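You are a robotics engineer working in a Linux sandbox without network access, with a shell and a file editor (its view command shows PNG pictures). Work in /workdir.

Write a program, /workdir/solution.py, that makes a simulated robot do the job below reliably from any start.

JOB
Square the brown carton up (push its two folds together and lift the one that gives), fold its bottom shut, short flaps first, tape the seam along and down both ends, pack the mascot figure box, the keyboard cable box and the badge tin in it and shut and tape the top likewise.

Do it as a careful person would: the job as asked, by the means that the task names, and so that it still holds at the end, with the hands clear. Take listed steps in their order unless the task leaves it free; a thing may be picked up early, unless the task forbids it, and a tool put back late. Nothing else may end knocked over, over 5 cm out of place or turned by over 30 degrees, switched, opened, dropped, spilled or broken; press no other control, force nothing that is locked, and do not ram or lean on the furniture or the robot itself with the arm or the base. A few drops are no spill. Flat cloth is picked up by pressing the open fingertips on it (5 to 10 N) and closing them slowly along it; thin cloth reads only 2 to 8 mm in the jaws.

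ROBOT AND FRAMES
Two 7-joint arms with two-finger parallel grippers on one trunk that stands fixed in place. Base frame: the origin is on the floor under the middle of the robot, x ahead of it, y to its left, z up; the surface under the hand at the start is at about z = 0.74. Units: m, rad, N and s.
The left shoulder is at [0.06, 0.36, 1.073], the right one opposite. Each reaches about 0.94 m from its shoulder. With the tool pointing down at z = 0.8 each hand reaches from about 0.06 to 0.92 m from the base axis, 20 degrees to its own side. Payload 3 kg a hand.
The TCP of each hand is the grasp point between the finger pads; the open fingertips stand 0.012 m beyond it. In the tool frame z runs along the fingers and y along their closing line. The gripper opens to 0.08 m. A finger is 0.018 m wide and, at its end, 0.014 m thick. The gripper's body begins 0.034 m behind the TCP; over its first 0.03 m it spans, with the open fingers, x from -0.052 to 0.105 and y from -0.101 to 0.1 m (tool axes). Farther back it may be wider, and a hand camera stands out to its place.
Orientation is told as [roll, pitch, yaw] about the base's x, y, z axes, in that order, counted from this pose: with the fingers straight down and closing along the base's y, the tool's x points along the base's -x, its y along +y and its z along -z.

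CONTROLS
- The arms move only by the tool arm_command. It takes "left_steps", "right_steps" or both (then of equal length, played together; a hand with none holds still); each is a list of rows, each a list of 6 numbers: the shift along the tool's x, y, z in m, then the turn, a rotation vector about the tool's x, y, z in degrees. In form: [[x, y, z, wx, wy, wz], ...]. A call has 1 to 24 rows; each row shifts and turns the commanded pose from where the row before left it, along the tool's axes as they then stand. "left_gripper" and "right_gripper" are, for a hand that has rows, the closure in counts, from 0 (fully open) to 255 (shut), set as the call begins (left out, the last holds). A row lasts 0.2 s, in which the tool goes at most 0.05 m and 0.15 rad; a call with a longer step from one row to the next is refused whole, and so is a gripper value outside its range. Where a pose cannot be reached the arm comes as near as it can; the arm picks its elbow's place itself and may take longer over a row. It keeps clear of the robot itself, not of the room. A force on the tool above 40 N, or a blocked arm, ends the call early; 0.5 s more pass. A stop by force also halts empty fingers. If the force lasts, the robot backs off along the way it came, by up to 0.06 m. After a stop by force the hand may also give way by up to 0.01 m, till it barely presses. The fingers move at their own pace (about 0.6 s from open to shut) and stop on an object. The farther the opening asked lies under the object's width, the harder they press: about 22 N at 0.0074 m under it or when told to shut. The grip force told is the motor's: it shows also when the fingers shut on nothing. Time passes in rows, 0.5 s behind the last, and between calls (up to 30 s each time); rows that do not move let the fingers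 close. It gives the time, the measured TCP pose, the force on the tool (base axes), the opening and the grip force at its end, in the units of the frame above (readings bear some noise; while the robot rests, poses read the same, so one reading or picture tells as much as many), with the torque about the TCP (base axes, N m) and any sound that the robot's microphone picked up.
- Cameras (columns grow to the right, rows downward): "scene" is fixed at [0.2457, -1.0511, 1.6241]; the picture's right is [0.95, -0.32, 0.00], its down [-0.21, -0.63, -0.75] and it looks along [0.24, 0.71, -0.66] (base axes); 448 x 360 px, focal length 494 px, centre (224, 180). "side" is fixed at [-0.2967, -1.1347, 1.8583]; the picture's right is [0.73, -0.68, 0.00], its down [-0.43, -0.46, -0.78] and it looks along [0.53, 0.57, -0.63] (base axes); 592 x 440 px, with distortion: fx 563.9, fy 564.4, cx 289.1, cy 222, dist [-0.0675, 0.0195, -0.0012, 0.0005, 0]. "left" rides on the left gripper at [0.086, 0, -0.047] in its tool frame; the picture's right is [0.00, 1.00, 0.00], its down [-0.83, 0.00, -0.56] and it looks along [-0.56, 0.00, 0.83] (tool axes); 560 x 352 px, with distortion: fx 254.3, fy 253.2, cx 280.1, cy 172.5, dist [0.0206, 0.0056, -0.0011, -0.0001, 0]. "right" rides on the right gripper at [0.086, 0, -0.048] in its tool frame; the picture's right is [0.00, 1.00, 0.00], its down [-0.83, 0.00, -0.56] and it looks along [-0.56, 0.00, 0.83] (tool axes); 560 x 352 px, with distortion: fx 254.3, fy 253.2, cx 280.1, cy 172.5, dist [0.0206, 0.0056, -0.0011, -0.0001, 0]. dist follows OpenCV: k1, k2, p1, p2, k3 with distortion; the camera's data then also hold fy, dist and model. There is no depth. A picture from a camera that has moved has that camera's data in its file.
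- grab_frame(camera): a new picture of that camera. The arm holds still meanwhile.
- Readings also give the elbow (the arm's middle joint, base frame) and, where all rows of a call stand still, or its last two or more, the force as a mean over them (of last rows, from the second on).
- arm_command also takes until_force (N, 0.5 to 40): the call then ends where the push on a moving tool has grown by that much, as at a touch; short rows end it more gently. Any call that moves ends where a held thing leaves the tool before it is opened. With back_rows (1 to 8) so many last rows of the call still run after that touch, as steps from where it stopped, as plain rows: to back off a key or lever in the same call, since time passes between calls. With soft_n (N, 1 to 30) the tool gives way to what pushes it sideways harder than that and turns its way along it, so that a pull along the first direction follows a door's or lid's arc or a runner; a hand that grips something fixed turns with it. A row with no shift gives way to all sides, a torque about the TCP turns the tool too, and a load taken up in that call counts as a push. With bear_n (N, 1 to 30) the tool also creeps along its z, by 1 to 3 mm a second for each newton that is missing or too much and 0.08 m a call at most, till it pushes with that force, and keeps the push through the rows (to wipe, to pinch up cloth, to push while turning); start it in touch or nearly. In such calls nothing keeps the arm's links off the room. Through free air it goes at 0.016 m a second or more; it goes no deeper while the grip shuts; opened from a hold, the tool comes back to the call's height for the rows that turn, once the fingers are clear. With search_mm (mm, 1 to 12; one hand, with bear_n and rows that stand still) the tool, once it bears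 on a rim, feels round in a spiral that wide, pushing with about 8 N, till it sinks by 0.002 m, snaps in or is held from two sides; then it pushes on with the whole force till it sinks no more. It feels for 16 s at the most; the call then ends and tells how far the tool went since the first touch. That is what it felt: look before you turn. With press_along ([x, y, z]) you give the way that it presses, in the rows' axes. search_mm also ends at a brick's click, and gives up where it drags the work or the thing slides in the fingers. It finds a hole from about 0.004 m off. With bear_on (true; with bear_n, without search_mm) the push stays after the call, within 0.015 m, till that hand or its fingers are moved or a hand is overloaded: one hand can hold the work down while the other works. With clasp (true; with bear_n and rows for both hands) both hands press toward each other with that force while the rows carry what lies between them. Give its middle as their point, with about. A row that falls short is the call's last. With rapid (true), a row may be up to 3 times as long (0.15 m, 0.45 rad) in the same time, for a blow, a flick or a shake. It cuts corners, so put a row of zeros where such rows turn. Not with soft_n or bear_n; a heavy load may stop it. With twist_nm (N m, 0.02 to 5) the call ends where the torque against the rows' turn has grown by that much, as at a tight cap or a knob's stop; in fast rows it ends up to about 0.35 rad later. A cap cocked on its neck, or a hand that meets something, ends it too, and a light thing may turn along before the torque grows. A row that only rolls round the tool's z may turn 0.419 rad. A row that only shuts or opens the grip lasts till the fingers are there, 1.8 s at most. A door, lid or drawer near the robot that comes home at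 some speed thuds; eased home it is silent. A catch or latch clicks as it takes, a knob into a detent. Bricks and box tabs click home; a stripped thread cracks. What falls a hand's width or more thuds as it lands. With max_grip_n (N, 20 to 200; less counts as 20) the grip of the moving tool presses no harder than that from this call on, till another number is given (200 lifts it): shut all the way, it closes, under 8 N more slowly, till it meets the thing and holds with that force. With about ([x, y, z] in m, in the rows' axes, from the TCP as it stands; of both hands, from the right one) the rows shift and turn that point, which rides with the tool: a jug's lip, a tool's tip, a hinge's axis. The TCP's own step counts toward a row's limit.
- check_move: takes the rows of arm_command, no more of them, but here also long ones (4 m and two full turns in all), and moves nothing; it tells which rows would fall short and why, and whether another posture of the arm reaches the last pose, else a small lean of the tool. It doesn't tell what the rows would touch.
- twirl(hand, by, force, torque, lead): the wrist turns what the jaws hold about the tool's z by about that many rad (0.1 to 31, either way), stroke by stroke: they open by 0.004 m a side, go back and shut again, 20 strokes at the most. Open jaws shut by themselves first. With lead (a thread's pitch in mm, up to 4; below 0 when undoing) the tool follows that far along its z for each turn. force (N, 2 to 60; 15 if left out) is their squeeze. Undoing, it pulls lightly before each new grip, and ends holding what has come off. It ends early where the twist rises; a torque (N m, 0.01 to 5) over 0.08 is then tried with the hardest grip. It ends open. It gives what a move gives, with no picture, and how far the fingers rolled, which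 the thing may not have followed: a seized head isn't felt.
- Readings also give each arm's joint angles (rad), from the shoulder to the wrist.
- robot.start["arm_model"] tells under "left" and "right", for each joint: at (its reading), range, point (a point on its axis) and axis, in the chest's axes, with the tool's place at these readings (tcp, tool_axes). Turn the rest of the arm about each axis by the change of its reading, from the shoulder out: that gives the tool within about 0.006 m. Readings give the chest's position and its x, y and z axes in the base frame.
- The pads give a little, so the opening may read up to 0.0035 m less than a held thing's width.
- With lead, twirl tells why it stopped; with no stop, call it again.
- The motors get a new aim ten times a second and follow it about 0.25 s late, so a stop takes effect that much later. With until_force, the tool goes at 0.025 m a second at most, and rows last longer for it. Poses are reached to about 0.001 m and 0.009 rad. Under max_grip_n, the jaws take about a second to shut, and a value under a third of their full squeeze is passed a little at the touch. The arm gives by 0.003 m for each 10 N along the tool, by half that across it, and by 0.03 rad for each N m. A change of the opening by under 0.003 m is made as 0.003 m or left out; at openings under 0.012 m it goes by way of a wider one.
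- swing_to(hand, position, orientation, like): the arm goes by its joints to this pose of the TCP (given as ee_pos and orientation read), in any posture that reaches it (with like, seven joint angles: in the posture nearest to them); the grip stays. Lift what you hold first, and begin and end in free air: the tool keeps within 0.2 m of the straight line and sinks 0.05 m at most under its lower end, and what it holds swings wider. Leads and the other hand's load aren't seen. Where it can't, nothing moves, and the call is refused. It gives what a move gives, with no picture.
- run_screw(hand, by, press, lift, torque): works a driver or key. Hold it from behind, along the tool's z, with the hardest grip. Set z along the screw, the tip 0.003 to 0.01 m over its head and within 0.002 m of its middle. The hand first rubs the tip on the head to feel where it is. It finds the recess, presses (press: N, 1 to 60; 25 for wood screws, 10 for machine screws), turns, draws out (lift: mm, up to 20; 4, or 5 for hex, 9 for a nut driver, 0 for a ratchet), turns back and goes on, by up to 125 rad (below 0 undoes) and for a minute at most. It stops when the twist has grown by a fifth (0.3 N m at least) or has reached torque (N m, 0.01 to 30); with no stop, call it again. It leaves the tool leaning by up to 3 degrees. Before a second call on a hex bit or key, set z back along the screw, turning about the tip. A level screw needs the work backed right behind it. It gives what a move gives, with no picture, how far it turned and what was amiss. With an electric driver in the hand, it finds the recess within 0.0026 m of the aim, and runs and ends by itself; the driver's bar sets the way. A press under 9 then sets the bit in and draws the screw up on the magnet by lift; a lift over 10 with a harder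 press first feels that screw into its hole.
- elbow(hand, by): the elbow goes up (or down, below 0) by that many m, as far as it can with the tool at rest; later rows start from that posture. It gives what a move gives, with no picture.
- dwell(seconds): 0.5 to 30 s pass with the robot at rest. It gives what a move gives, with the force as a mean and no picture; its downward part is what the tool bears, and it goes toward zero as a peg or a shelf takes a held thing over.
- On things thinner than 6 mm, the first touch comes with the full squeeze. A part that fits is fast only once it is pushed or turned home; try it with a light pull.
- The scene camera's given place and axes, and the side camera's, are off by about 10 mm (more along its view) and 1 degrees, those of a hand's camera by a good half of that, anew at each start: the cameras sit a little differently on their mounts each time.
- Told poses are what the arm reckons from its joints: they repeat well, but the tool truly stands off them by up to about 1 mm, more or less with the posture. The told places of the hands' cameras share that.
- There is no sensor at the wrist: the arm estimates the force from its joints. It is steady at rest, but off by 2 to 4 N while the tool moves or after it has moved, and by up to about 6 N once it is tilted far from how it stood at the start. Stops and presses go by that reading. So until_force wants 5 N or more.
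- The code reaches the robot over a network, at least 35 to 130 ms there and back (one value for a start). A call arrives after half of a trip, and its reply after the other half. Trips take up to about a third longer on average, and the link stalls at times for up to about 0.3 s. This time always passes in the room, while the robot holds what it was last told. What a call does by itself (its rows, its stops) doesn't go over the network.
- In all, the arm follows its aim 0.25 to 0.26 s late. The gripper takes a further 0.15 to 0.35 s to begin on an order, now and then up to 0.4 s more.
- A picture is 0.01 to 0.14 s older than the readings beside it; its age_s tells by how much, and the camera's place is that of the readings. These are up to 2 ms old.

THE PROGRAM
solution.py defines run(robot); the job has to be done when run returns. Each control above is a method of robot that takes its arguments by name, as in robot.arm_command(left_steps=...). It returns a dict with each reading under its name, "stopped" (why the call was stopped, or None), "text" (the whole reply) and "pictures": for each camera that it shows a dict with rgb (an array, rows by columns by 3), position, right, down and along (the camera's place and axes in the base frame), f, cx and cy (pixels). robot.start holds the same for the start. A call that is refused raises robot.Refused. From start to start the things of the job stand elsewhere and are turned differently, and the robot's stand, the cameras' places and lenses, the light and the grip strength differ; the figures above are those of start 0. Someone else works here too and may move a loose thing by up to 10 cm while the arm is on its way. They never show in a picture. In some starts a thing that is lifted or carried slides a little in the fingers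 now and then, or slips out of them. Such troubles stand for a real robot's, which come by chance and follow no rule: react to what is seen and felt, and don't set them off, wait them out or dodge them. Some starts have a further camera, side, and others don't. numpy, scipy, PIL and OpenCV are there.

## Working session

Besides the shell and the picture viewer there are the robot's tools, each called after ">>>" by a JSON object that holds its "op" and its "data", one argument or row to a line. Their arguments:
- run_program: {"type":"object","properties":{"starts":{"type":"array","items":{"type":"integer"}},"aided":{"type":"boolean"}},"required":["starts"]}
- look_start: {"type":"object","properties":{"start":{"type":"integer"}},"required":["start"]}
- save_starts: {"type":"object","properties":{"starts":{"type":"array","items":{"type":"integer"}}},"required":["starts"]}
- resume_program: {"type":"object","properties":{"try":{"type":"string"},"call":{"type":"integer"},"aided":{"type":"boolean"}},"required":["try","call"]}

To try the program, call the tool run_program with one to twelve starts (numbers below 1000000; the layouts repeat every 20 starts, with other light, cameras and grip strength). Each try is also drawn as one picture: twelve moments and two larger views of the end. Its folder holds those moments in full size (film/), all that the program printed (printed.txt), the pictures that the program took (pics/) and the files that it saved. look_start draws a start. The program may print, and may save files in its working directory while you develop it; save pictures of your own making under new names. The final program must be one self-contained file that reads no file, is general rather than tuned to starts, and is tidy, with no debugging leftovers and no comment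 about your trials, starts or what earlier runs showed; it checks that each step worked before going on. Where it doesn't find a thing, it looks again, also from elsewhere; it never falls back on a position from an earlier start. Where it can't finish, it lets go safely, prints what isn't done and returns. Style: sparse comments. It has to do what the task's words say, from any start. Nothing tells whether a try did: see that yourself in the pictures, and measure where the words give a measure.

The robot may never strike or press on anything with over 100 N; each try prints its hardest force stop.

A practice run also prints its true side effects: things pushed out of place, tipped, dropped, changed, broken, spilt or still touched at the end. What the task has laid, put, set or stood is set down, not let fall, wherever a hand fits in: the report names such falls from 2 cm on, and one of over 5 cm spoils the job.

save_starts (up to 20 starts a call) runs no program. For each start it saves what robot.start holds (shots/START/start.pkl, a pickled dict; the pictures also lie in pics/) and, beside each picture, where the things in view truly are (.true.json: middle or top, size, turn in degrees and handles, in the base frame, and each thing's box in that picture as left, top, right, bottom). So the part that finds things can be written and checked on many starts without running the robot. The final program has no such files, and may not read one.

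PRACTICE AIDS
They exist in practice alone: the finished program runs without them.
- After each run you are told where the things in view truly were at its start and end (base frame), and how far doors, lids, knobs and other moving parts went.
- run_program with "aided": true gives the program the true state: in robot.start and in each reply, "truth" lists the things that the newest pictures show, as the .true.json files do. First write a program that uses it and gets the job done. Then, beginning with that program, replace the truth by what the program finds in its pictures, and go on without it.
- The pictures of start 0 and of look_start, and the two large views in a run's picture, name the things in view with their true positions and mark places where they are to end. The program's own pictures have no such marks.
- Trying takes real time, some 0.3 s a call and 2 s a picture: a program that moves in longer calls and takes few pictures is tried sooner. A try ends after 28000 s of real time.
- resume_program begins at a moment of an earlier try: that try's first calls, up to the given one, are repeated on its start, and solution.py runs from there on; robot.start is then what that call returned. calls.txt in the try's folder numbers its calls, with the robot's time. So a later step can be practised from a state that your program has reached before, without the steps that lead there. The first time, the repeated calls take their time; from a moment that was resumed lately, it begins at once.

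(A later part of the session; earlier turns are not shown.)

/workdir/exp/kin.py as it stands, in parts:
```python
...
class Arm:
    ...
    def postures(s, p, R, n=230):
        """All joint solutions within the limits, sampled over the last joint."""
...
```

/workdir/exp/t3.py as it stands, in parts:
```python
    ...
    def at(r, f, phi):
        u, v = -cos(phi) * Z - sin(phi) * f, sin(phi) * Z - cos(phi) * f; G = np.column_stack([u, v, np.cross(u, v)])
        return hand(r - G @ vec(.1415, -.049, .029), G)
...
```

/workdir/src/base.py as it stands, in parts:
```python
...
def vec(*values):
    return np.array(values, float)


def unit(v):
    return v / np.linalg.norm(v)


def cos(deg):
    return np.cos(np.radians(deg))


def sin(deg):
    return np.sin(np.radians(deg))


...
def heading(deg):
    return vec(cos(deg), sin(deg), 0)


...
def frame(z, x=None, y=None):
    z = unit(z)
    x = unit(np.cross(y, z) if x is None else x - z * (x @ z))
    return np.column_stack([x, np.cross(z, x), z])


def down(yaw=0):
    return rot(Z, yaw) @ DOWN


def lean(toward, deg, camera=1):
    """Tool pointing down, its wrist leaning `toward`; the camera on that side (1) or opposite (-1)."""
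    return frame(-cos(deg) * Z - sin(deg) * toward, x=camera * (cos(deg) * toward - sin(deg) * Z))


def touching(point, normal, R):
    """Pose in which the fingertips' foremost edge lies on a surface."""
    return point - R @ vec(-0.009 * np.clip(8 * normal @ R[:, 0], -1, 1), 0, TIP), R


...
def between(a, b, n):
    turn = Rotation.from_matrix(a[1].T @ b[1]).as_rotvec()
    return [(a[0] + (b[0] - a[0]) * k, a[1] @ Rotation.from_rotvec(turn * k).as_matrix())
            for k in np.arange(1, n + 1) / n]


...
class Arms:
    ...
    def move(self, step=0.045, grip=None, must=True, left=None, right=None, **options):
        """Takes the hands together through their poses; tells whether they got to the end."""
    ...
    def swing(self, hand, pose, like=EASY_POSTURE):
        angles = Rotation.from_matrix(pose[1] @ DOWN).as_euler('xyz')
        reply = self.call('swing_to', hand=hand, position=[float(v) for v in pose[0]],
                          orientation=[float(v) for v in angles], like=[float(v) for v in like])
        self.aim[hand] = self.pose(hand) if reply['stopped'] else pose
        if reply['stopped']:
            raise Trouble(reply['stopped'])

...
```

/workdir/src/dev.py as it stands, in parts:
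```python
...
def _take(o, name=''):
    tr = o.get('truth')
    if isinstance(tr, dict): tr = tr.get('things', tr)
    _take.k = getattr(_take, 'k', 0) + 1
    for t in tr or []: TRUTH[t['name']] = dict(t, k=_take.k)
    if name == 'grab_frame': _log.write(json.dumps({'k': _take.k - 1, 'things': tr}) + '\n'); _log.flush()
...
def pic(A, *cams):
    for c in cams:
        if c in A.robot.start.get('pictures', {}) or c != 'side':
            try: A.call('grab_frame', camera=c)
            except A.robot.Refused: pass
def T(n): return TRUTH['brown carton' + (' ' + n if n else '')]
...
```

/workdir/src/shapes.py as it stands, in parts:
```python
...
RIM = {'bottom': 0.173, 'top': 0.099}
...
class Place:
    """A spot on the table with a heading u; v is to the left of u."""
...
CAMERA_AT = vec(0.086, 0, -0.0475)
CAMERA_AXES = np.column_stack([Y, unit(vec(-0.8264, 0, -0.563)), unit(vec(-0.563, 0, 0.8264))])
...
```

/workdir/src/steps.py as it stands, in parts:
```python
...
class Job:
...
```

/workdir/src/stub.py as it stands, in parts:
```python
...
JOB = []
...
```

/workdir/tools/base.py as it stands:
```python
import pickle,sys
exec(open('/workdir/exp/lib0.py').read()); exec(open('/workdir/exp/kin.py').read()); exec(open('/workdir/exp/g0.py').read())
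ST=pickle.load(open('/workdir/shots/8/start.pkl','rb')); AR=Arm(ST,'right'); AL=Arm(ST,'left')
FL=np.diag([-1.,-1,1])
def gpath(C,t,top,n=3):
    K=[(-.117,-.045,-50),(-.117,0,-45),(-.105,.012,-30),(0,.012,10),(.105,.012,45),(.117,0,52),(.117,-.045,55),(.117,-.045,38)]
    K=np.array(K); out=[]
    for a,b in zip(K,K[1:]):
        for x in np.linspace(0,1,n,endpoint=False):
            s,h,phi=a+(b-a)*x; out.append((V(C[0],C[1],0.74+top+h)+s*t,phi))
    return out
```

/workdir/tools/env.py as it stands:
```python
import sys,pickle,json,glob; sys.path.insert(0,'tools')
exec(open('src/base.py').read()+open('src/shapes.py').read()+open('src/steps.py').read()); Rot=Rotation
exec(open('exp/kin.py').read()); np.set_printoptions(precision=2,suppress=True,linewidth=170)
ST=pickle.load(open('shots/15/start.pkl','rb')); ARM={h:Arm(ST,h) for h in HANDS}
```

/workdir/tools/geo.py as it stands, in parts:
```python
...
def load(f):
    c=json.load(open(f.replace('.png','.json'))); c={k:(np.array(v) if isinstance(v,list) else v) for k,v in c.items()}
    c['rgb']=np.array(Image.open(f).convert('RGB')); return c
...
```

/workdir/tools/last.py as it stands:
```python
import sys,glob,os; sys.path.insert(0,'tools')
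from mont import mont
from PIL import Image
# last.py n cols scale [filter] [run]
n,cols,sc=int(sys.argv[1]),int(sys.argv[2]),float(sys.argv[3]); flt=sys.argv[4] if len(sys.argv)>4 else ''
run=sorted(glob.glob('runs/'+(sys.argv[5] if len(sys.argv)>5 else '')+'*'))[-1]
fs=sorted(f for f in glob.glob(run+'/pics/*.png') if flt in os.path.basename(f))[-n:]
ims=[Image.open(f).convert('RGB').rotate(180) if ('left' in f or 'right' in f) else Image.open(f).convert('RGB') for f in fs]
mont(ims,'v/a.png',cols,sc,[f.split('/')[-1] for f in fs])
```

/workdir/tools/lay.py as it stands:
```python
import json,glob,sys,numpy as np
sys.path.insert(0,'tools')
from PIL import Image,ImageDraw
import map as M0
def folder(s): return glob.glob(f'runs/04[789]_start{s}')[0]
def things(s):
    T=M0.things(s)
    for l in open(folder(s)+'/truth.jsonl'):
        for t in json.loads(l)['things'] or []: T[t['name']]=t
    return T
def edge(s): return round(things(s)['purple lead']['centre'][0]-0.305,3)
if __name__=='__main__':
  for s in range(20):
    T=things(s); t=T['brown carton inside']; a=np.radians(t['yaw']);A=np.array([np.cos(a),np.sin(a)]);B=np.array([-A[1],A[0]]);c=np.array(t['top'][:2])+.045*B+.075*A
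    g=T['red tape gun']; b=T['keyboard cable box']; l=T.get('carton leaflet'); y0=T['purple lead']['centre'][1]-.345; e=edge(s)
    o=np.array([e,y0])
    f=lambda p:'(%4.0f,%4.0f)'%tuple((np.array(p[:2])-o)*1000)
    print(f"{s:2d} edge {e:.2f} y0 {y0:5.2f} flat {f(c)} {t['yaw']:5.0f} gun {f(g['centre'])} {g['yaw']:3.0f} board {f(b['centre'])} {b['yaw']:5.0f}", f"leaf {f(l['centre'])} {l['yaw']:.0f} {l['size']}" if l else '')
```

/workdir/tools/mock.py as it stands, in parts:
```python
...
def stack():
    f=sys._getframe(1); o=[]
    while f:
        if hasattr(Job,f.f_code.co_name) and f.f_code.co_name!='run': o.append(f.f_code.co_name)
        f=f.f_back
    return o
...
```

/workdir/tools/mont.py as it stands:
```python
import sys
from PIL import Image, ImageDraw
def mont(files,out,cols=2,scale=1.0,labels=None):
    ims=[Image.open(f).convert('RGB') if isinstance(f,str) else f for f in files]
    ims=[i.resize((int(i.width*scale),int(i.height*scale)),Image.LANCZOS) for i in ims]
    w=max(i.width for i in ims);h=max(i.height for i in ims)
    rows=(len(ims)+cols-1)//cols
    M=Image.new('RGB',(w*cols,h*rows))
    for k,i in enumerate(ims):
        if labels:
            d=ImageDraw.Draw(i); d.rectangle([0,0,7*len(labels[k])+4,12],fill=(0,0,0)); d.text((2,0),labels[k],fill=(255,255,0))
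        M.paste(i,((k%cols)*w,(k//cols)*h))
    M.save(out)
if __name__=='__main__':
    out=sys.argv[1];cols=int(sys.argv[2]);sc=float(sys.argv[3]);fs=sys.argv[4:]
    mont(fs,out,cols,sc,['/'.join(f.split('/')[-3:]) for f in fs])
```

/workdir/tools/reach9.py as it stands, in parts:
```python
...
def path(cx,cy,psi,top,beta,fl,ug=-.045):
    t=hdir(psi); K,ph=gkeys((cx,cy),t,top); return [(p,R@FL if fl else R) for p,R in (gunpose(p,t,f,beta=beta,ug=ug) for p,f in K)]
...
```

```bash
cd /workdir; cat > tools/emu.py <<'P'
exec(open('tools/env.py').read())
def spinv(ax,a):
    K=np.array([[0,-ax[2],ax[1]],[ax[2],0,-ax[0]],[-ax[1],ax[0],0]]); return np.eye(3)+np.sin(a)[:,None,None]*K+(1-np.cos(a))[:,None,None]*(K@K)
def jacv(A,q):
    n=len(q); R=np.tile(np.eye(3),(n,1,1)); t=np.zeros((n,3)); P=[];W=[]
    for i in range(7):
        p=R@A.pt[i]+t; W.append(R@A.ax[i]); P.append(p); R=R@spinv(A.ax[i],q[:,i]-A.at[i]); t=p-R@A.pt[i]
    tcp=R@A.tcp+t; W=np.stack(W,1); P=np.stack(P,1)
    return np.concatenate([np.cross(W,tcp[:,None]-P),W],2).transpose(0,2,1),tcp,R@A.R,P
def dense(poses,step=.03,ang=.1):
    out=[poses[0]]
    for a,b in zip(poses,poses[1:]):
        out+=between(a,b,max(1,int(np.ceil(max(np.linalg.norm(b[0]-a[0])/step,Rotation.from_matrix(a[1].T@b[1]).magnitude()/ang)))))
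    return out
def follow(A,q,poses):
    q=np.atleast_2d(q).copy(); Q=[];PP=[];E=[]
    for p,R in poses:
        for it in range(3):
            J,tcp,Rq,P=jacv(A,q); e=np.concatenate([p-tcp,Rotation.from_matrix(R@Rq.transpose(0,2,1)).as_rotvec()],1)
            q+=(J.transpose(0,2,1)@np.linalg.solve(J@J.transpose(0,2,1)+1e-5*np.eye(6),e[...,None]))[...,0]
        Q.append(q.copy()); PP.append(np.concatenate([P,tcp[:,None]],1)); E.append(np.linalg.norm(e,axis=1))
    return np.stack(Q,1),np.stack(PP,1),np.stack(E,1)
def margins(A,Q,E):
    m=np.minimum(Q-A.lo,A.hi-Q); m[...,3]=np.minimum(m[...,3]*3,Q[...,3]-.6)
    return np.where(E.max(1)<.004,m.min((1,2)),-9),m.min(1).argmin(1)+1
def hold(roller,f,phi,ug,beta,cam):
    u,v=-cos(phi)*Z-sin(phi)*f,sin(phi)*Z-cos(phi)*f; w=np.cross(u,v)
    return roller+(ug-.1415)*u+.033*v,frame(sin(beta)*u-cos(beta)*w,y=v*cam)
def tpath(b,end,ug,beta,cam,d=1):
    K=[(-.16,.05,-20),(-.14,-.055,-44),(-.116,-.055,-44),(-.116,0,-40),(-.105,.01,-25),(-.07,.01,-10),(.04,.01,15),(.1,.01,40),(.116,0,52),(.116,-.078,52),(.116,-.078,36),(.15,-.07,36),(.15,.04,15)]
    return dense([hold(b.at(s*d,0,RIM[end]+.006+h),b.u*d,f,ug,beta,cam) for s,h,f in K])
P
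cat > tools/e1.py <<'P'
exec(open('tools/emu.py').read()); A=ARM['right']
for ug,beta,cam in ((-.052,25,1),(-.052,25,-1),(-.112,51,-1)):
  print(ug,beta,cam)
  for x,y in ((.42,-.22),(.42,-.08),(.5,-.24),(.5,-.15),(.5,-.05),(.57,-.24),(.57,-.08)):
    s=''
    for psi in (75,90,105,120):
      s+=' |'
      for end in RIM:
        P=tpath(Place(x,y,psi),end,ug,beta,cam); q=A.postures(*P[0],n=60)
        if not len(q): s+='  none      '; continue
        Q,PP,E=follow(A,q,P); m,j=margins(A,Q,E); i=m.argmax(); s+=f' {m[i]:5.2f}q{j[i]} {Q[i,:,4].min():4.1f}'
    print(x,y,s)
P
time python3 tools/e1.py
```

```text
-0.052 25 1
0.42 -0.22  | -0.42q4 -2.7 -0.51q5 -3.4 |  0.20q5 -2.7 -0.10q4 -3.0 |  0.17q6 -2.6  0.11q4 -2.8 | -0.09q2 -2.0 -0.04q6 -2.8
0.42 -0.08  | -0.77q4 -3.2 -9.00q4 -24.1 | -0.03q5 -2.9 -0.41q5 -3.3 |  0.28q2 -2.6  0.12q2 -2.7 |  0.29q5 -2.6  0.30q6 -2.5
0.5 -0.24  |  0.20q2 -2.6 -0.01q5 -2.9 |  0.37q2 -2.5  0.18q2 -2.5 |  0.13q6 -2.7  0.16q6 -2.7 | -0.04q2 -2.2  0.11q5  1.9
0.5 -0.15  | -0.06q5 -2.9 -0.45q5 -3.3 |  0.20q2 -2.6  0.05q2 -2.8 |  0.38q6 -2.3  0.22q2 -2.5 |  0.05q6 -2.7  0.25q2  2.1
0.5 -0.05  | -0.17q5 -3.0 -0.25q5 -3.1 |  0.03q5 -2.8 -0.14q5 -3.0 |  0.22q5 -2.6  0.06q2 -2.8 |  0.28q6 -2.5  0.28q2 -2.5
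0.57 -0.24  |  0.13q5 -2.7 -0.03q2 -2.9 |  0.33q2 -2.5  0.17q2 -2.7 |  0.11q6 -2.7  0.26q6  2.1 |  0.11q2  1.8  0.02q5  2.0
0.57 -0.08  | -0.09q5 -3.0 -0.36q5 -3.2 |  0.11q5 -2.8 -0.06q5 -2.9 |  0.31q5 -2.6  0.13q2 -2.7 |  0.10q6 -2.7  0.22q6  2.2
-0.052 25 -1
0.42 -0.22  | -0.41q4 -2.7 -0.55q4 -3.3 |  0.19q7 -2.6 -0.11q4 -2.9 |  0.16q6 -2.6  0.10q4 -2.7 |  0.17q5  1.4 -0.03q6 -2.9
0.42 -0.08  | -1.39q7 -3.2 -9.00q4 -29.8 | -0.04q4 -2.9 -0.39q5 -3.3 |  0.27q2 -2.6  0.11q2 -2.7 |  0.28q6 -2.4  0.29q6 -2.4
0.5 -0.24  |  0.19q5 -2.7 -0.00q4 -2.8 |  0.37q7 -2.5  0.17q2 -2.5 |  0.12q6 -2.5  0.18q6  1.7 | -0.11q6 -1.0  0.14q2  2.0
0.5 -0.15  | -0.07q4 -2.9 -0.44q5 -3.3 |  0.21q5 -2.7  0.04q5 -2.8 |  0.36q7 -2.4  0.22q2 -2.5 |  0.18q6  1.6  0.21q5  2.0
0.5 -0.05  | -0.20q4  0.4 -1.46q7 -3.1 |  0.05q5 -2.8 -0.13q5 -3.0 |  0.24q5 -2.6  0.07q5 -2.8 |  0.27q6 -2.4  0.28q2 -2.5
0.57 -0.24  |  0.10q5 -2.8 -0.02q5 -2.9 |  0.32q2 -2.5  0.17q2 -2.7 |  0.21q6  1.7  0.24q6  2.1 |  0.02q2  1.9  0.05q2  2.1
0.57 -0.08  | -0.09q5  0.5 -0.36q5 -3.2 |  0.08q5 -2.8 -0.08q2 -2.9 |  0.26q7 -2.5  0.14q2 -2.7 |  0.12q2  1.3  0.24q5  2.1
-0.112 51 -1
0.42 -0.22  |  0.07q4  0.5 -0.20q2  0.8 |  0.49q4  0.0  0.17q4  0.4 |  0.64q4 -0.1  0.32q4 -1.2 |  0.65q4 -0.8  0.33q4 -1.2
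0.42 -0.08  | -9.00q4 -0.1  none       |  0.21q4  0.4  0.10q4  0.5 |  0.78q2 -0.3  0.48q4 -1.2 |  0.97q2 -0.5  0.70q2 -0.2
0.5 -0.24  |  0.53q4 -0.0  0.32q4 -1.0 |  0.89q2 -0.4  0.63q2 -1.3 |  1.02q6 -0.5  0.75q4 -0.9 |  0.89q2 -0.7  0.66q4 -1.0
0.5 -0.15  |  0.18q4  0.2  0.16q4  0.4 |  0.78q2 -0.4  0.59q2 -1.2 |  0.92q2 -0.4  0.77q6 -0.4 |  0.89q2 -1.3  0.76q6 -0.8
0.5 -0.05  | -9.00q4  0.4 -9.00q4 -2.4 | -9.00q4  0.4  0.09q4  0.0 |  0.73q4 -1.2  0.72q6 -1.6 |  0.95q7 -1.3  0.76q6 -1.4
0.57 -0.24  |  0.56q4 -0.2  0.59q6 -0.5 |  0.90q7 -1.3  0.75q6 -1.4 |  0.93q7 -1.4  0.75q6 -1.5 |  0.82q4 -1.2  0.70q3 -1.2
0.57 -0.08  | -9.00q2 -1.6 -9.00q4 -50.2 | -9.00q4  1.2  0.07q4  0.2 |  0.78q4 -1.1  0.75q6 -1.6 |  0.96q6 -1.3  0.76q6 -1.3
real	0m11.930s
user	0m12.028s
sys	0m0.072s
```

```bash
cd /workdir; tail -3 runs/054_start0/notes.txt | cut -c1-400; tail -4 runs/054_start0/calls.txt | cut -c1-200; ls runs/054_start0 runs/056_start1; grep -h home runs/05[456]*/notes.txt | cut -c1-60; python3 - <<'P'
import sys; sys.path.insert(0,'tools')
import lay
for s in range(20):
    T=lay.things(s); e=lay.edge(s); g=T['red tape gun']; k=T['keyboard cable box']; l=T.get('carton leaflet')
    print(s,round(e,2),'gun',g['centre'][:2],g['yaw'],'tray',k['centre'][:2],k['yaw'], l and (l['centre'][:2],l['yaw']))
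P
```

```text
88 both 66  | t=142 F[3. 2. 1.][0. 1. 4.] C[0.489, -0.201, 0.866] -88.0 90 backB=65 backT=0 backW=91 frontB=66 frontT=2 leftB=89 leftT=0 leftW=89 rightB=89 rightT=0 rightW=89 q[-0.   0.7  0.7  1.9  2.2  0.7 -0.9] [-0.5  0.5  0.2  2.   0.9  1.7  1.7]
95 box (0.567,-0.199,92) | t=153 F[ 0. -0. -0.][-1. -1.  1.] C[0.49, -0.201, 0.866] -88.0 90 backB=34 backT=0 backW=90 frontB=31 frontT=1 leftB=85 leftT=0 leftW=90 rightB=86 rightT=0 rightW=90 q[0.1 0.1 0.7 1.8 0.1 1.2 0.4] [-0.3 -0.4  0.3  2.3  0.3  1.3 -0.5]
100 held [ 0.7 -1.9  5.7] | t=162 F[ 0.  1. 11.][-1.  1.  0.] C[0.491, -0.201, 0.866] -88.0 90 backB=90 backT=2 backW=90 frontB=90 frontT=2 leftB=90 leftT=0 leftW=90 rightB=90 rightT=0 rightW=90 q[ 0.2  0.8  0.7  1.6 -0.4  0.8 -0.5] [-0.3 -0.4  0.3  2.3  0.3  1.3 -0.5]
99 160.7 s arm_command
100 161.9 s arm_command
101 162.0 s grab_frame
102 162.1 s grab_frame
runs/054_start0:
calls.txt
film
film.png
looks.jsonl
notes.txt
pics
printed.txt
solution.py
truth.jsonl

runs/056_start1:
calls.txt
film
film.png
looks.jsonl
notes.txt
pics
printed.txt
solution.py
state_foldB.pkl
state_square.pkl
state_survey.pkl
state_tapeB.pkl
truth.jsonl
16 home (0.568,-0.206,92) 0.038 | t=13 F[-0. -0. -0.][-0. -2
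16 home (0.544,-0.206,88) 0.036 | t=12 F[ 2. -1. -1.][-1.  2
16 home (0.524,-0.115,92) 0.039 | t=14 F[ 0. -1.  3.][ 0.  1
16 home (0.524,-0.229,92) 0.039 | t=13 F[-0. -1.  2.][0. 2. 
16 home (0.580,-0.107,92) 0.030 | t=13 F[1. 0. 0.][ 0. -0.  
16 home (0.524,-0.115,92) 0.039 | t=14 F[ 0. -1.  3.][ 0.  1
16 home (0.524,-0.229,92) 0.039 | t=14 F[-0. -1.  1.][0. 2. 
0 0.35 gun [0.535, -0.525] 10.0 tray [0.461, 0.1] 170.0 None
1 0.4 gun [0.616, -0.411] 13.0 tray [0.704, 0.196] 91.0 None
2 0.25 gun [0.434, -0.409] 17.0 tray [0.416, 0.132] 84.0 ([0.787, -0.148], -80.0)
3 0.35 gun [0.556, -0.464] 6.0 tray [0.514, 0.12] -88.0 None
4 0.25 gun [0.43, -0.448] 7.0 tray [0.417, 0.137] -87.0 ([0.754, -0.21], -92.0)
5 0.25 gun [0.47, -0.485] 4.0 tray [0.376, 0.168] -162.0 ([0.765, -0.214], -87.0)
6 0.4 gun [0.609, -0.524] 9.0 tray [0.64, 0.068] -94.0 None
7 0.3 gun [0.525, -0.541] 18.0 tray [0.488, 0.036] -94.0 None
8 0.3 gun [0.513, -0.494] 0.0 tray [0.573, 0.13] -84.0 ([0.805, -0.258], -87.0)
9 0.3 gun [0.526, -0.525] 4.0 tray [0.494, 0.065] -91.0 None
10 0.35 gun [0.56, -0.375] 10.0 tray [0.493, 0.281] 12.0 None
11 0.4 gun [0.566, -0.414] 11.0 tray [0.602, 0.173] -96.0 None
12 0.25 gun [0.43, -0.527] 8.0 tray [0.409, 0.074] -77.0 ([0.778, -0.253], -73.0)
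13 0.35 gun [0.547, -0.426] 9.0 tray [0.481, 0.21] 0.0 None
14 0.4 gun [0.616, -0.475] 7.0 tray [0.571, 0.12] -102.0 None
15 0.25 gun [0.43, -0.49] -1.0 tray [0.419, 0.135] 7.0 ([0.776, -0.274], -106.0)
16 0.3 gun [0.484, -0.36] 15.0 tray [0.572, 0.202] 84.0 ([0.842, -0.131], -77.0)
17 0.35 gun [0.554, -0.497] 1.0 tray [0.541, 0.144] -179.0 None
18 0.35 gun [0.529, -0.403] 8.0 tray [0.478, 0.221] -174.0 ([0.83, -0.261], -86.0)
19 0.35 gun [0.533, -0.457] 10.0 tray [0.479, 0.203] -21.0 None
```

```bash
cd /workdir; cat >> tools/emu.py <<'P'
def balls(A,q):
    """sphere centres (n,k,3) and radii of an arm"""
    J,tcp,R,P=jacv(A,q); z=R[:,:,2]; out=[];rad=[]
    def seg(a,b,r,n):
        for k in np.linspace(0,1,n): out.append(a+(b-a)*k); rad.append(r)
    seg(P[:,1],P[:,2],.07,5); seg(P[:,3],P[:,3],.075,1); a5=J[:,3:,4]; seg(P[:,3],P[:,4]-.25*a5,.065,3); seg(P[:,4]-.2*a5,P[:,4],.06,4)
    a6=J[:,3:,5]; seg(P[:,4]-.04*a6,P[:,4]+.05*a6,.055,2)
    seg(tcp-.26*z,tcp-.13*z,.05,4); seg(tcp-.067*z-.075*R[:,:,1],tcp-.067*z+.075*R[:,:,1],.036,5); seg(tcp-.058*z+.09*R[:,:,0],tcp,.022,1)
    return np.stack(out,1),np.array(rad)
def between_arms(ql,qr):
    a,ra=balls(ARM['left'],ql); b,rb=balls(ARM['right'],qr)
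    d=np.linalg.norm(a[:,:,None]-b[:,None],axis=3)-ra[:,None]-rb
    return d.min((1,2))
def to_body(A,q):
    a,r=balls(A,q); a,r=a[:,8:],r[8:]; d=[]
    for c,rr,top in (((.06,.36),.075,1.1),((.06,-.36),.075,1.1),((0,0),.04,1.7)):
        d.append(np.hypot(np.hypot(a[...,0]-c[0],a[...,1]-c[1]),np.maximum(a[...,2]-top,0))-rr-r)
    return np.min(d,0).min(1)
EASY=vec(0,0,0,2.2,0,1,0)
def natural(A,pose,via=()):
    p,R,_=A.fk(EASY); Q,PP,E=follow(A,EASY,dense([(p,R),*via,pose])); return Q[:,-1]
P
cat > tools/e2.py <<'P'
exec(open('tools/emu.py').read()); A=ARM['right']; L=ARM['left']
print(L.lo,L.hi,A.lo,A.hi)
def lid(b,end,s,v,alpha,th,h=0): return touching(b.at(s,v,RIM[end]+.006+h),Z,lean(heading(b.yaw-alpha),th))
for ug,beta,cam in ((-.112,51,-1),(-.12,70,-1)):
  print(ug,beta,cam)
  for x,y in ((.42,-.24),(.42,-.1),(.5,-.26),(.5,-.15),(.5,-.08),(.57,-.24),(.57,-.1)):
    s=''
    for psi in (100,110,120,130):
      s+=' |'; r=[]
      for end in RIM:
        b=Place(x,y,psi); P=tpath(b,end,ug,beta,cam); Q,PP,E=follow(A,natural(A,P[0]),P); m,j=margins(A,Q,E)
        PL=dense([lid(b,end,.04,0,45,22),lid(b,end,.04,-.062,80,30)]); QL,_,EL=follow(L,natural(L,PL[0],[(vec(.5,.2,1.1),down(-70))]),PL); ml,jl=margins(L,QL,EL)
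        g=between_arms(QL[:,-1].repeat(Q.shape[1],0),Q[0]).min(); r.append((m[0],j[0],ml[0],jl[0],g,to_body(A,Q[0]).min()))
      r=np.array(r); i,k=r[:,0].argmin(),r[:,2].argmin()
      s+=f' R{r[i,0]:5.2f}q{r[i,1]:.0f} L{r[k,2]:5.2f}q{r[k,3]:.0f} g{r[0,4]*1e3:4.0f}{r[1,4]*1e3:4.0f} b{r[:,5].min()*1e3:4.0f}'
    print(x,y,s)
P
time python3 tools/e2.py
```

```text
[-2.86 -1.73 -2.86  0.1  -2.86 -0.58 -3.65] [2.86 1.73 2.86 3.04 2.86 3.12 2.08] [-2.86 -1.73 -2.86  0.1  -2.86 -0.58 -3.65] [2.86 1.73 2.86 3.04 2.86 3.12 2.08]
-0.112 51 -1
0.42 -0.24  | R 0.14q4 L 0.81q4 g -24   5 b -93 | R 0.21q4 L 0.92q2 g  36  36 b -87 | R 0.18q4 L 0.96q6 g  60  62 b -56 | R-0.00q4 L 0.88q6 g  77  79 b -86
0.42 -0.1  | R 0.30q4 L 1.11q6 g -68 -53 b -98 | R 0.50q2 L 1.01q6 g -52 -41 b -85 | R 0.45q2 L 0.91q6 g  21  25 b -95 | R 0.39q2 L 0.81q6 g  43  48 b -95
0.5 -0.26  | R 0.55q2 L 0.13q4 g -91 -88 b -89 | R 0.49q2 L 0.51q4 g   4  17 b -81 | R 0.45q2 L 0.75q4 g  54  53 b -39 | R 0.24q4 L 0.84q2 g  79  78 b  -6
0.5 -0.15  | R 0.58q2 L 0.78q4 g -95 -67 b -58 | R 0.55q2 L 0.95q2 g -22  -5 b-101 | R 0.49q2 L 1.02q2 g  31  32 b -81 | R 0.45q2 L 0.93q6 g  53  56 b -65
0.5 -0.08  | R 0.56q2 L 0.99q4 g-110 -77 b -35 | R 0.59q2 L 1.08q2 g -53 -44 b -81 | R 0.57q2 L 1.02q6 g  -9   3 b -92 | R 0.52q2 L 0.91q6 g  34  38 b -94
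0.57 -0.24  | R 0.69q2 L-9.00q4 g-105 187 b  -2 | R 0.62q2 L-9.00q4 g -61 -53 b -67 | R 0.55q2 L 0.41q4 g  39  40 b -71 | R 0.45q4 L 0.67q4 g  67  65 b -26
0.57 -0.1  | R-9.00q4 L 0.54q4 g-105-113 b  53 | R-9.00q3 L 0.75q4 g -85 -54 b   1 | R 0.75q6 L 0.93q4 g  -6  15 b -53 | R 0.68q2 L 1.01q2 g  37  38 b -85
-0.12 70 -1
0.42 -0.24  | R 0.82q4 L 0.81q4 g -96 -71 b -71 | R 0.83q2 L 0.92q2 g -13   5 b -97 | R 0.69q2 L 0.96q6 g  44  45 b -77 | R 0.49q2 L 0.88q6 g  68  70 b -87
0.42 -0.1  | R-9.00q4 L 1.11q6 g -94-103 b -27 | R-9.00q3 L 1.01q6 g -92 -75 b -80 | R 0.86q2 L 0.91q6 g -59 -52 b -98 | R 0.82q2 L 0.81q6 g  19  24 b -92
0.5 -0.26  | R-9.00q3 L 0.13q4 g -96-107 b  25 | R 0.97q3 L 0.51q4 g -62 -56 b -35 | R 0.76q4 L 0.75q4 g  30  38 b -54 | R 0.36q4 L 0.84q2 g  64  64 b -24
0.5 -0.15  | R-9.00q4 L 0.78q4 g-112-113 b 140 | R 0.80q3 L 0.95q2 g -95 -74 b  77 | R-9.00q3 L 1.02q2 g -26 -15 b -62 | R 0.70q4 L 0.93q6 g  36  38 b -79
0.5 -0.08  | R-0.04q4 L 0.99q4 g-104 -93 b  99 | R 0.61q4 L 1.08q2 g-106-101 b  63 | R-9.00q4 L 1.02q6 g -73 -66 b   4 | R-9.00q3 L 0.91q6 g -14  -6 b -70
0.57 -0.24  | R 0.94q7 L-9.00q4 g -62 222 b 179 | R 0.83q4 L-9.00q4 g-101-109 b 133 | R-9.00q4 L 0.41q4 g -25 -21 b  51 | R-9.00q4 L 0.67q4 g  52  50 b  38
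0.57 -0.1  | R-9.00q4 L 0.54q4 g-100-121 b 163 | R 0.61q4 L 0.75q4 g-103-108 b 133 | R 0.78q4 L 0.93q4 g -82 -58 b  76 | R 0.24q4 L 1.01q2 g  -3   7 b  61
real	0m17.729s
user	0m17.488s
sys	0m0.244s
```

```bash
cd /workdir
cat > exp/t4.py <<'P'
def run(robot):
    J = Job(robot); JOB.append(J); A = J.arms; _take(robot.start)
    A.move(right=(vec(.45, -.55, 1.1), down(0)))
    for eye, tg in (((.55, .1, 1.25), (0.05, 0, 0.95)), ((.6, .15, 1.35), (0.05, 0, 1.2)), ((.4, .0, 1.25), (0.05, -.2, 0.95))):
        try:
            along = unit(vec(*tg) - vec(*eye)); right = unit(np.cross(along, Z)) * -1
            R = np.column_stack([right, np.cross(along, right), along]) @ CAMERA_AXES.T
            R2 = np.column_stack([-right, np.cross(along, -right), along]) @ CAMERA_AXES.T
            R = R if R[2, 2] < R2[2, 2] else R2
            A.swing('left', (vec(*eye) - R @ CAMERA_AT, R)); pic(A, 'left')
        except Exception as e: print(e)
P
./mk.sh src/base.py src/shapes.py src/dev.py src/stub.py src/steps.py exp/t4.py; ls -la runs/058_start1/pics runs/057_start1/pics | head -30
```

```text
runs/058_start1/pics:
total 1148
drwxr-xr-x 2 agent agent   4096 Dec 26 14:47 .
drwxr-xr-x 4 agent agent   4096 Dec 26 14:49 ..
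-rw-r--r-- 1 agent agent    271 Jan  1  1970 000_left.json
-rw-r--r-- 1 agent agent 273288 Jan  1  1970 000_left.png
-rw-r--r-- 1 agent agent    275 Jan  1  1970 000_right.json
-rw-r--r-- 1 agent agent 227740 Jan  1  1970 000_right.png
-rw-r--r-- 1 agent agent    198 Jan  1  1970 000_scene.json
-rw-r--r-- 1 agent agent 290592 Jan  1  1970 000_scene.png
-rw-r--r-- 1 agent agent    278 Jan  1  1970 000_side.json
-rw-r--r-- 1 agent agent 355940 Jan  1  1970 000_side.pngls: cannot access 'runs/057_start1/pics': No such file or directory
```

>>> {"op": "run_program", "data": {
  "starts": [0],
  "aided": true
}}

```text
start 0: the program ran to its end; ended at 11 s after 6 calls; force stops 0; side effects: none; picture: runs/060_start0/film.png
truly, at the start (base frame, m): brown carton middle [0.515, -0.175, 0.742], turned -90.0 degrees; mascot figure box middle [0.445, 0.007, 0.767], turned 174.0 degrees; brown carton inside top [0.47, -0.175, 0.818], turned -90.0 degrees; keyboard cable box middle [0.461, 0.1, 0.762], turned 170.0 degrees; badge tin middle [0.477, 0.194, 0.761], turned 170.0 degrees; prize board middle [0.461, 0.1, 0.743], turned 170.0 degrees; brown carton back top flap middle [0.604, -0.325, 0.751], turned to 0.0 degrees (shut 90.0, open 0.0); brown carton back wall middle [0.515, -0.325, 0.751], turned to 178.0 degrees (shut 90.0, open 0.0); brown carton right wall middle [0.515, -0.355, 0.744], turned to 2.0 degrees (shut 90.0, open 0.0); brown carton front top flap middle [0.604, -0.175, 0.742], turned to 0.0 degrees (shut 90.0, open 0.0); brown carton left top flap middle [0.6, -0.145, 0.748], turned to 0.0 degrees (shut 90.0, open 0.0); purple lead middle [0.655, 0.295, 0.743]; brown carton left wall middle [0.515, -0.145, 0.748], turned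 to 2.0 degrees (shut 90.0, open 0.0); brown carton back bottom flap middle [0.426, -0.325, 0.751], turned to 0.0 degrees (shut 90.0, open 0.0); brown carton right bottom flap middle [0.43, -0.355, 0.744], turned to -0.0 degrees (shut 90.0, open 0.0); red tape gun middle [0.535, -0.525, 0.769], turned 10.0 degrees
truly, at the end (base frame, m): mascot figure box middle [0.445, 0.007, 0.767], turned 174.0 degrees; brown carton inside top [0.47, -0.175, 0.818], turned -90.0 degrees; keyboard cable box middle [0.461, 0.1, 0.762], turned 170.0 degrees; badge tin middle [0.477, 0.194, 0.761], turned 170.0 degrees; red tape gun middle [0.535, -0.525, 0.769], turned 10.0 degrees; brown carton right bottom flap middle [0.43, -0.355, 0.744], turned to -0.0 degrees (shut 90.0, open 0.0); brown carton right wall middle [0.515, -0.355, 0.744], turned to 2.0 degrees (shut 90.0, open 0.0); brown carton back bottom flap middle [0.426, -0.325, 0.751], turned to 0.0 degrees (shut 90.0, open 0.0); brown carton back wall middle [0.515, -0.325, 0.751], turned to 178.0 degrees (shut 90.0, open 0.0); brown carton right top flap middle [0.6, -0.355, 0.744], turned to -0.0 degrees (shut 90.0, open 0.0); brown carton back top flap middle [0.604, -0.325, 0.751], turned to 0.0 degrees (shut 90.0, open 0.0)
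truly, parts that move: brown carton back top flap turns from 90 (shut) to 0 (open) degrees: 0 at the start, 0 to 0 on the way, 0 at the end; brown carton back wall turns from 90 (shut) to 0 (open) degrees: 178 at the start, 178 to 178 on the way, 178 at the end; brown carton right wall turns from 90 (shut) to 0 (open) degrees: 2 at the start, 2 to 2 on the way, 2 at the end; brown carton front top flap turns from 90 (shut) to 0 (open) degrees: 0 at the start, 0 to 0 on the way, 0 at the end; brown carton left top flap turns from 90 (shut) to 0 (open) degrees: 0 at the start, 0 to 0 on the way, 0 at the end; brown carton left wall turns from 90 (shut) to 0 (open) degrees: 2 at the start, 2 to 2 on the way, 2 at the end; brown carton back bottom flap turns from 90 (shut) to 0 (open) degrees: 0 at the start, 0 to 0 on the way, 0 at the end; brown carton right bottom flap turns from 90 (shut) to 0 (open) degrees: -0 at the start, -0 to -0 on the way, -0 at the end
it found no way there; nothing moved
```

```bash
cd /workdir; python3 tools/last.py 2 2 1.2 left; ls runs/060_start0/pics
```

```text
000_left.json
000_left.png
000_right.json
000_right.png
000_scene.json
000_scene.png
000_side.json
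000_side.png
004_left.json
004_left.png
007_left.json
007_left.png
```

View /workdir/v/a.png

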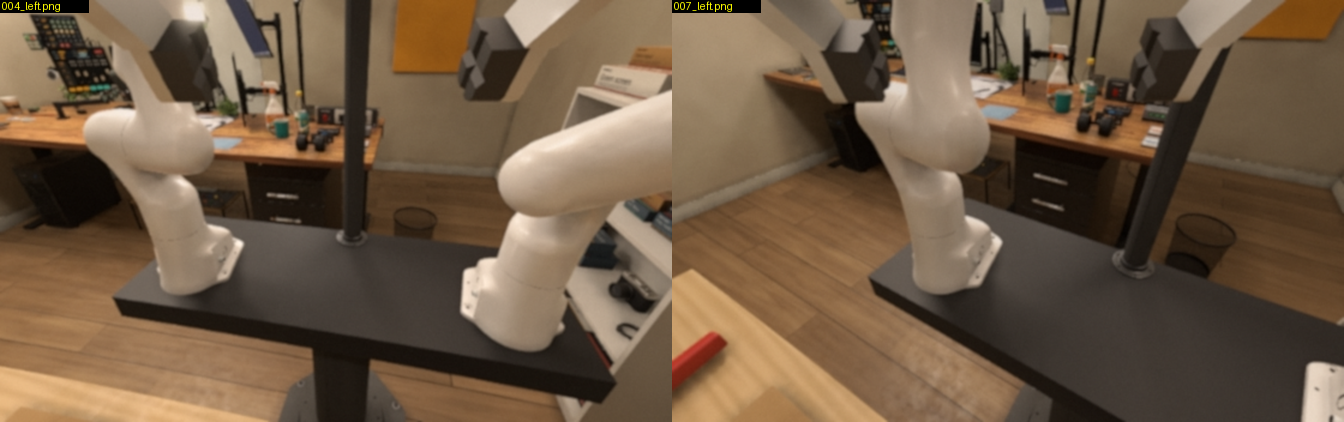

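```bash
cd /workdir; python3 - <<'P'
import json,numpy as np
def ray(f,px,py):
    c=json.load(open(f)); u=559-px/1.2; v=351-py/1.2
    d=np.array(c['along'])+np.array(c['right'])*(u-c['cx'])/c['f']+np.array(c['down'])*(v-c['cy'])/c['fy']; p=np.array(c['position'])
    return (p+d*(0.74-p[2])/d[2]).round(3)
f='runs/060_start0/pics/004_left.json'
print('pole',ray(f,352,238),ray(f,343,236),ray(f,361,236),'plate',ray(f,115,298),ray(f,615,378),ray(f,250,222))
f='runs/060_start0/pics/007_left.json'
print('pole',ray(f,1132-672,263),'plate',ray(f,870-672,275))
P
```

```text
pole [-0.172  0.01   0.74 ] [-0.177 -0.018  0.74 ] [-0.187  0.034  0.74 ] plate [ 0.16  -0.479  0.74 ] [0.156 0.512 0.74 ] [-0.198 -0.318  0.74 ]
pole [-0.175  0.006  0.74 ] plate [ 0.149 -0.487  0.74 ]
```

```bash
cd /workdir; sed -i 's/((0,0),.04,1.7)/((-.18,0),.025,1.7)/' tools/emu.py; cat > tools/e2.py <<'P'
exec(open('tools/emu.py').read()); A=ARM['right']; L=ARM['left']
def lid(b,end,s,v,alpha,th,h=0): return touching(b.at(s,v,RIM[end]+.006+h),Z,lean(heading(b.yaw-alpha),th))
for ug,beta,cam in ((-.112,51,-1),(-.104,42,-1)):
  print(ug,beta,cam)
  for x,y in ((.42,-.24),(.42,-.1),(.5,-.26),(.5,-.15),(.5,-.08),(.57,-.24),(.57,-.1)):
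    s=''
    for psi in (105,115,125,135):
      s+=' |'; r=[]
      for end in RIM:
        b=Place(x,y,psi); P=tpath(b,end,ug,beta,cam); Q,PP,E=follow(A,natural(A,P[0]),P); m,j=margins(A,Q,E)
        PL=dense([lid(b,end,.04,0,45,22),lid(b,end,.04,-.062,80,30)]); QL,_,EL=follow(L,natural(L,PL[0],[(vec(.5,.2,1.1),down(-70))]),PL); ml,jl=margins(L,QL,EL)
        g=between_arms(QL[:,-1].repeat(Q.shape[1],0),Q[0]).min(); r.append((m[0],j[0],ml[0],jl[0],g,to_body(A,Q[0]).min()))
      r=np.array(r); i,k=r[:,0].argmin(),r[:,2].argmin()
      s+=f' R{r[i,0]:5.2f}q{r[i,1]:.0f} L{r[k,2]:5.2f}q{r[k,3]:.0f} g{r[0,4]*1e3:4.0f}{r[1,4]*1e3:4.0f} b{r[:,5].min()*1e3:4.0f}'
    print(x,y,s)
b=Place(.5,-.15,120); P=tpath(b,'top',-.112,51,-1); Q,PP,E=follow(A,natural(A,P[0]),P)
for i in range(0,Q.shape[1],4): print(Q[0,i],'elb',PP[0,i,3],'wr',PP[0,i,4],'tcp',PP[0,i,7])
P
time python3 tools/e2.py
```

```text
-0.112 51 -1
0.42 -0.24  | R 0.19q4 L 0.89q2 g  19  25 b  14 | R 0.21q4 L 0.95q2 g  48  49 b   6 | R 0.11q4 L 0.92q6 g  73  76 b  56 | R-0.13q4 L 0.84q6 g  81  84 b  30
0.42 -0.1  | R 0.46q4 L 1.06q6 g -71 -52 b -20 | R 0.48q2 L 0.96q6 g -18 -12 b -11 | R 0.42q2 L 0.86q6 g  33  38 b -32 | R 0.37q2 L 0.75q6 g  53  58 b   8
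0.5 -0.26  | R 0.52q2 L 0.36q4 g -39 -34 b  75 | R 0.46q2 L 0.64q4 g  43  40 b  34 | R 0.42q2 L 0.81q2 g  67  66 b  37 | R 0.04q4 L 0.86q2 g  82  82 b  58
0.5 -0.15  | R 0.57q2 L 0.87q4 g -60 -27 b  74 | R 0.52q2 L 0.99q2 g  16  22 b  43 | R 0.47q2 L 0.97q6 g  42  44 b   7 | R 0.44q2 L 0.88q6 g  66  70 b  20
0.5 -0.08  | R 0.58q2 L 1.05q2 g -81 -47 b  45 | R 0.59q2 L 1.07q6 g -37 -28 b  14 | R 0.55q2 L 0.97q6 g  24  28 b  18 | R 0.49q2 L 0.86q6 g  44  49 b  -5
0.57 -0.24  | R 0.66q2 L-9.00q4 g -72 -52 b 158 | R 0.58q2 L 0.21q4 g  -8  -7 b  98 | R 0.54q2 L 0.55q4 g  55  52 b  62 | R 0.11q4 L 0.77q2 g  80  79 b  59
0.57 -0.1  | R-9.00q4 L 0.65q4 g-112 -94 b 118 | R-9.00q3 L 0.84q4 g -46 -14 b  81 | R 0.74q6 L 0.98q2 g  27  27 b  90 | R 0.57q4 L 0.97q6 g  49  50 b  51
-0.104 42 -1
0.42 -0.24  | R-0.04q4 L 0.89q2 g  32  32 b   2 | R 0.01q4 L 0.95q2 g  55  56 b  23 | R-0.08q4 L 0.92q6 g  75  76 b  33 | R-0.32q4 L 0.84q6 g  84  87 b   7
0.42 -0.1  | R 0.26q2 L 1.06q6 g -43 -31 b  -8 | R 0.23q2 L 0.96q6 g  23  26 b -31 | R 0.21q2 L 0.86q6 g  41  44 b -16 | R 0.22q2 L 0.75q6 g  59  58 b  28
0.5 -0.26  | R 0.25q2 L 0.36q4 g -10   2 b  52 | R 0.27q2 L 0.64q4 g  48  47 b  26 | R 0.24q6 L 0.81q2 g  73  73 b  41 | R-9.00q6 L 0.86q2 g  85  85 b  30
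0.5 -0.15  | R 0.25q2 L 0.87q4 g -20   9 b  70 | R 0.24q2 L 0.99q2 g  28  29 b  19 | R 0.25q2 L 0.97q6 g  49  52 b   1 | R-9.00q6 L 0.88q6 g  69  70 b  23
0.5 -0.08  | R 0.26q2 L 1.05q2 g -39 -23 b  38 | R 0.27q2 L 1.07q6 g  -3  12 b  35 | R 0.26q2 L 0.97q6 g  32  36 b  -5 | R 0.28q2 L 0.86q6 g  52  57 b  -6
0.57 -0.24  | R 0.30q2 L-9.00q4 g -66 -44 b 122 | R 0.31q2 L 0.21q4 g  21  24 b  74 | R-9.00q6 L 0.55q4 g  60  58 b  64 | R 0.05q5 L 0.77q2 g  82  82 b  30
0.57 -0.1  | R-9.00q2 L 0.65q4 g -84 -52 b 110 | R-9.00q2 L 0.84q4 g  -6  15 b  94 | R 0.38q2 L 0.98q2 g  34  35 b  57 | R 0.28q6 L 0.97q6 g  56  58 b  26
[-0.03 -0.07 -0.17  2.16  0.88  0.9  -1.11] elb [ 0.12 -0.38  1.39] wr [ 0.49 -0.45  1.28] tcp [ 0.64 -0.39  1.12]
[-0.09  0.2  -0.23  2.06  1.09  1.09 -1.26] elb [ 0.2  -0.39  1.37] wr [ 0.53 -0.51  1.19] tcp [ 0.66 -0.42  1.02]
[-0.15  0.39 -0.22  1.99  1.2   1.21 -1.32] elb [ 0.25 -0.41  1.33] wr [ 0.55 -0.53  1.11] tcp [ 0.66 -0.42  0.95]
[-0.06  0.13 -0.22  2.12  1.09  1.07 -1.23] elb [ 0.18 -0.38  1.38] wr [ 0.52 -0.48  1.2 ] tcp [ 0.64 -0.4   1.04]
[ 0.07 -0.19 -0.08  2.39  0.96  0.67 -1.13] elb [ 0.08 -0.37  1.4 ] wr [ 0.44 -0.37  1.24] tcp [ 0.6  -0.32  1.08]
[ 0.12 -0.37  0.17  2.59  0.8   0.36 -0.88] elb [ 0.02 -0.35  1.4 ] wr [ 0.37 -0.26  1.23] tcp [ 0.55 -0.23  1.1 ]
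[-0.04 -0.51  0.61  2.69  0.52  0.23 -0.44] elb [-0.03 -0.31  1.38] wr [ 0.3  -0.18  1.21] tcp [ 0.49 -0.13  1.11]
[-0.28 -0.74  1.1   2.64  0.34  0.3  -0.07] elb [-0.1  -0.24  1.33] wr [ 0.24 -0.1   1.19] tcp [ 0.44 -0.04  1.1 ]
[-0.39 -1.01  1.42  2.46  0.24  0.52  0.15] elb [-0.15 -0.18  1.25] wr [0.18 0.01 1.16] tcp [0.38 0.06 1.07]
[-0.48 -1.2   1.65  2.31  0.2   0.62  0.28] elb [-0.16 -0.15  1.18] wr [0.15 0.07 1.09] tcp [0.35 0.11 1.  ]
[-0.5  -1.07  1.67  2.45  0.3   0.42  0.28] elb [-0.15 -0.15  1.22] wr [0.18 0.02 1.07] tcp [0.37 0.07 0.98]
[-0.43 -0.95  1.53  2.47  0.33  0.42  0.23] elb [-0.14 -0.18  1.26] wr [0.18 0.01 1.12] tcp [0.37 0.07 1.02]
[-0.23 -0.76  1.13  2.53  0.38  0.43  0.04] elb [-0.11 -0.24  1.33] wr [ 0.21 -0.05  1.22] tcp [0.4  0.02 1.12]
real	0m17.193s
user	0m17.188s
sys	0m0.172s
```

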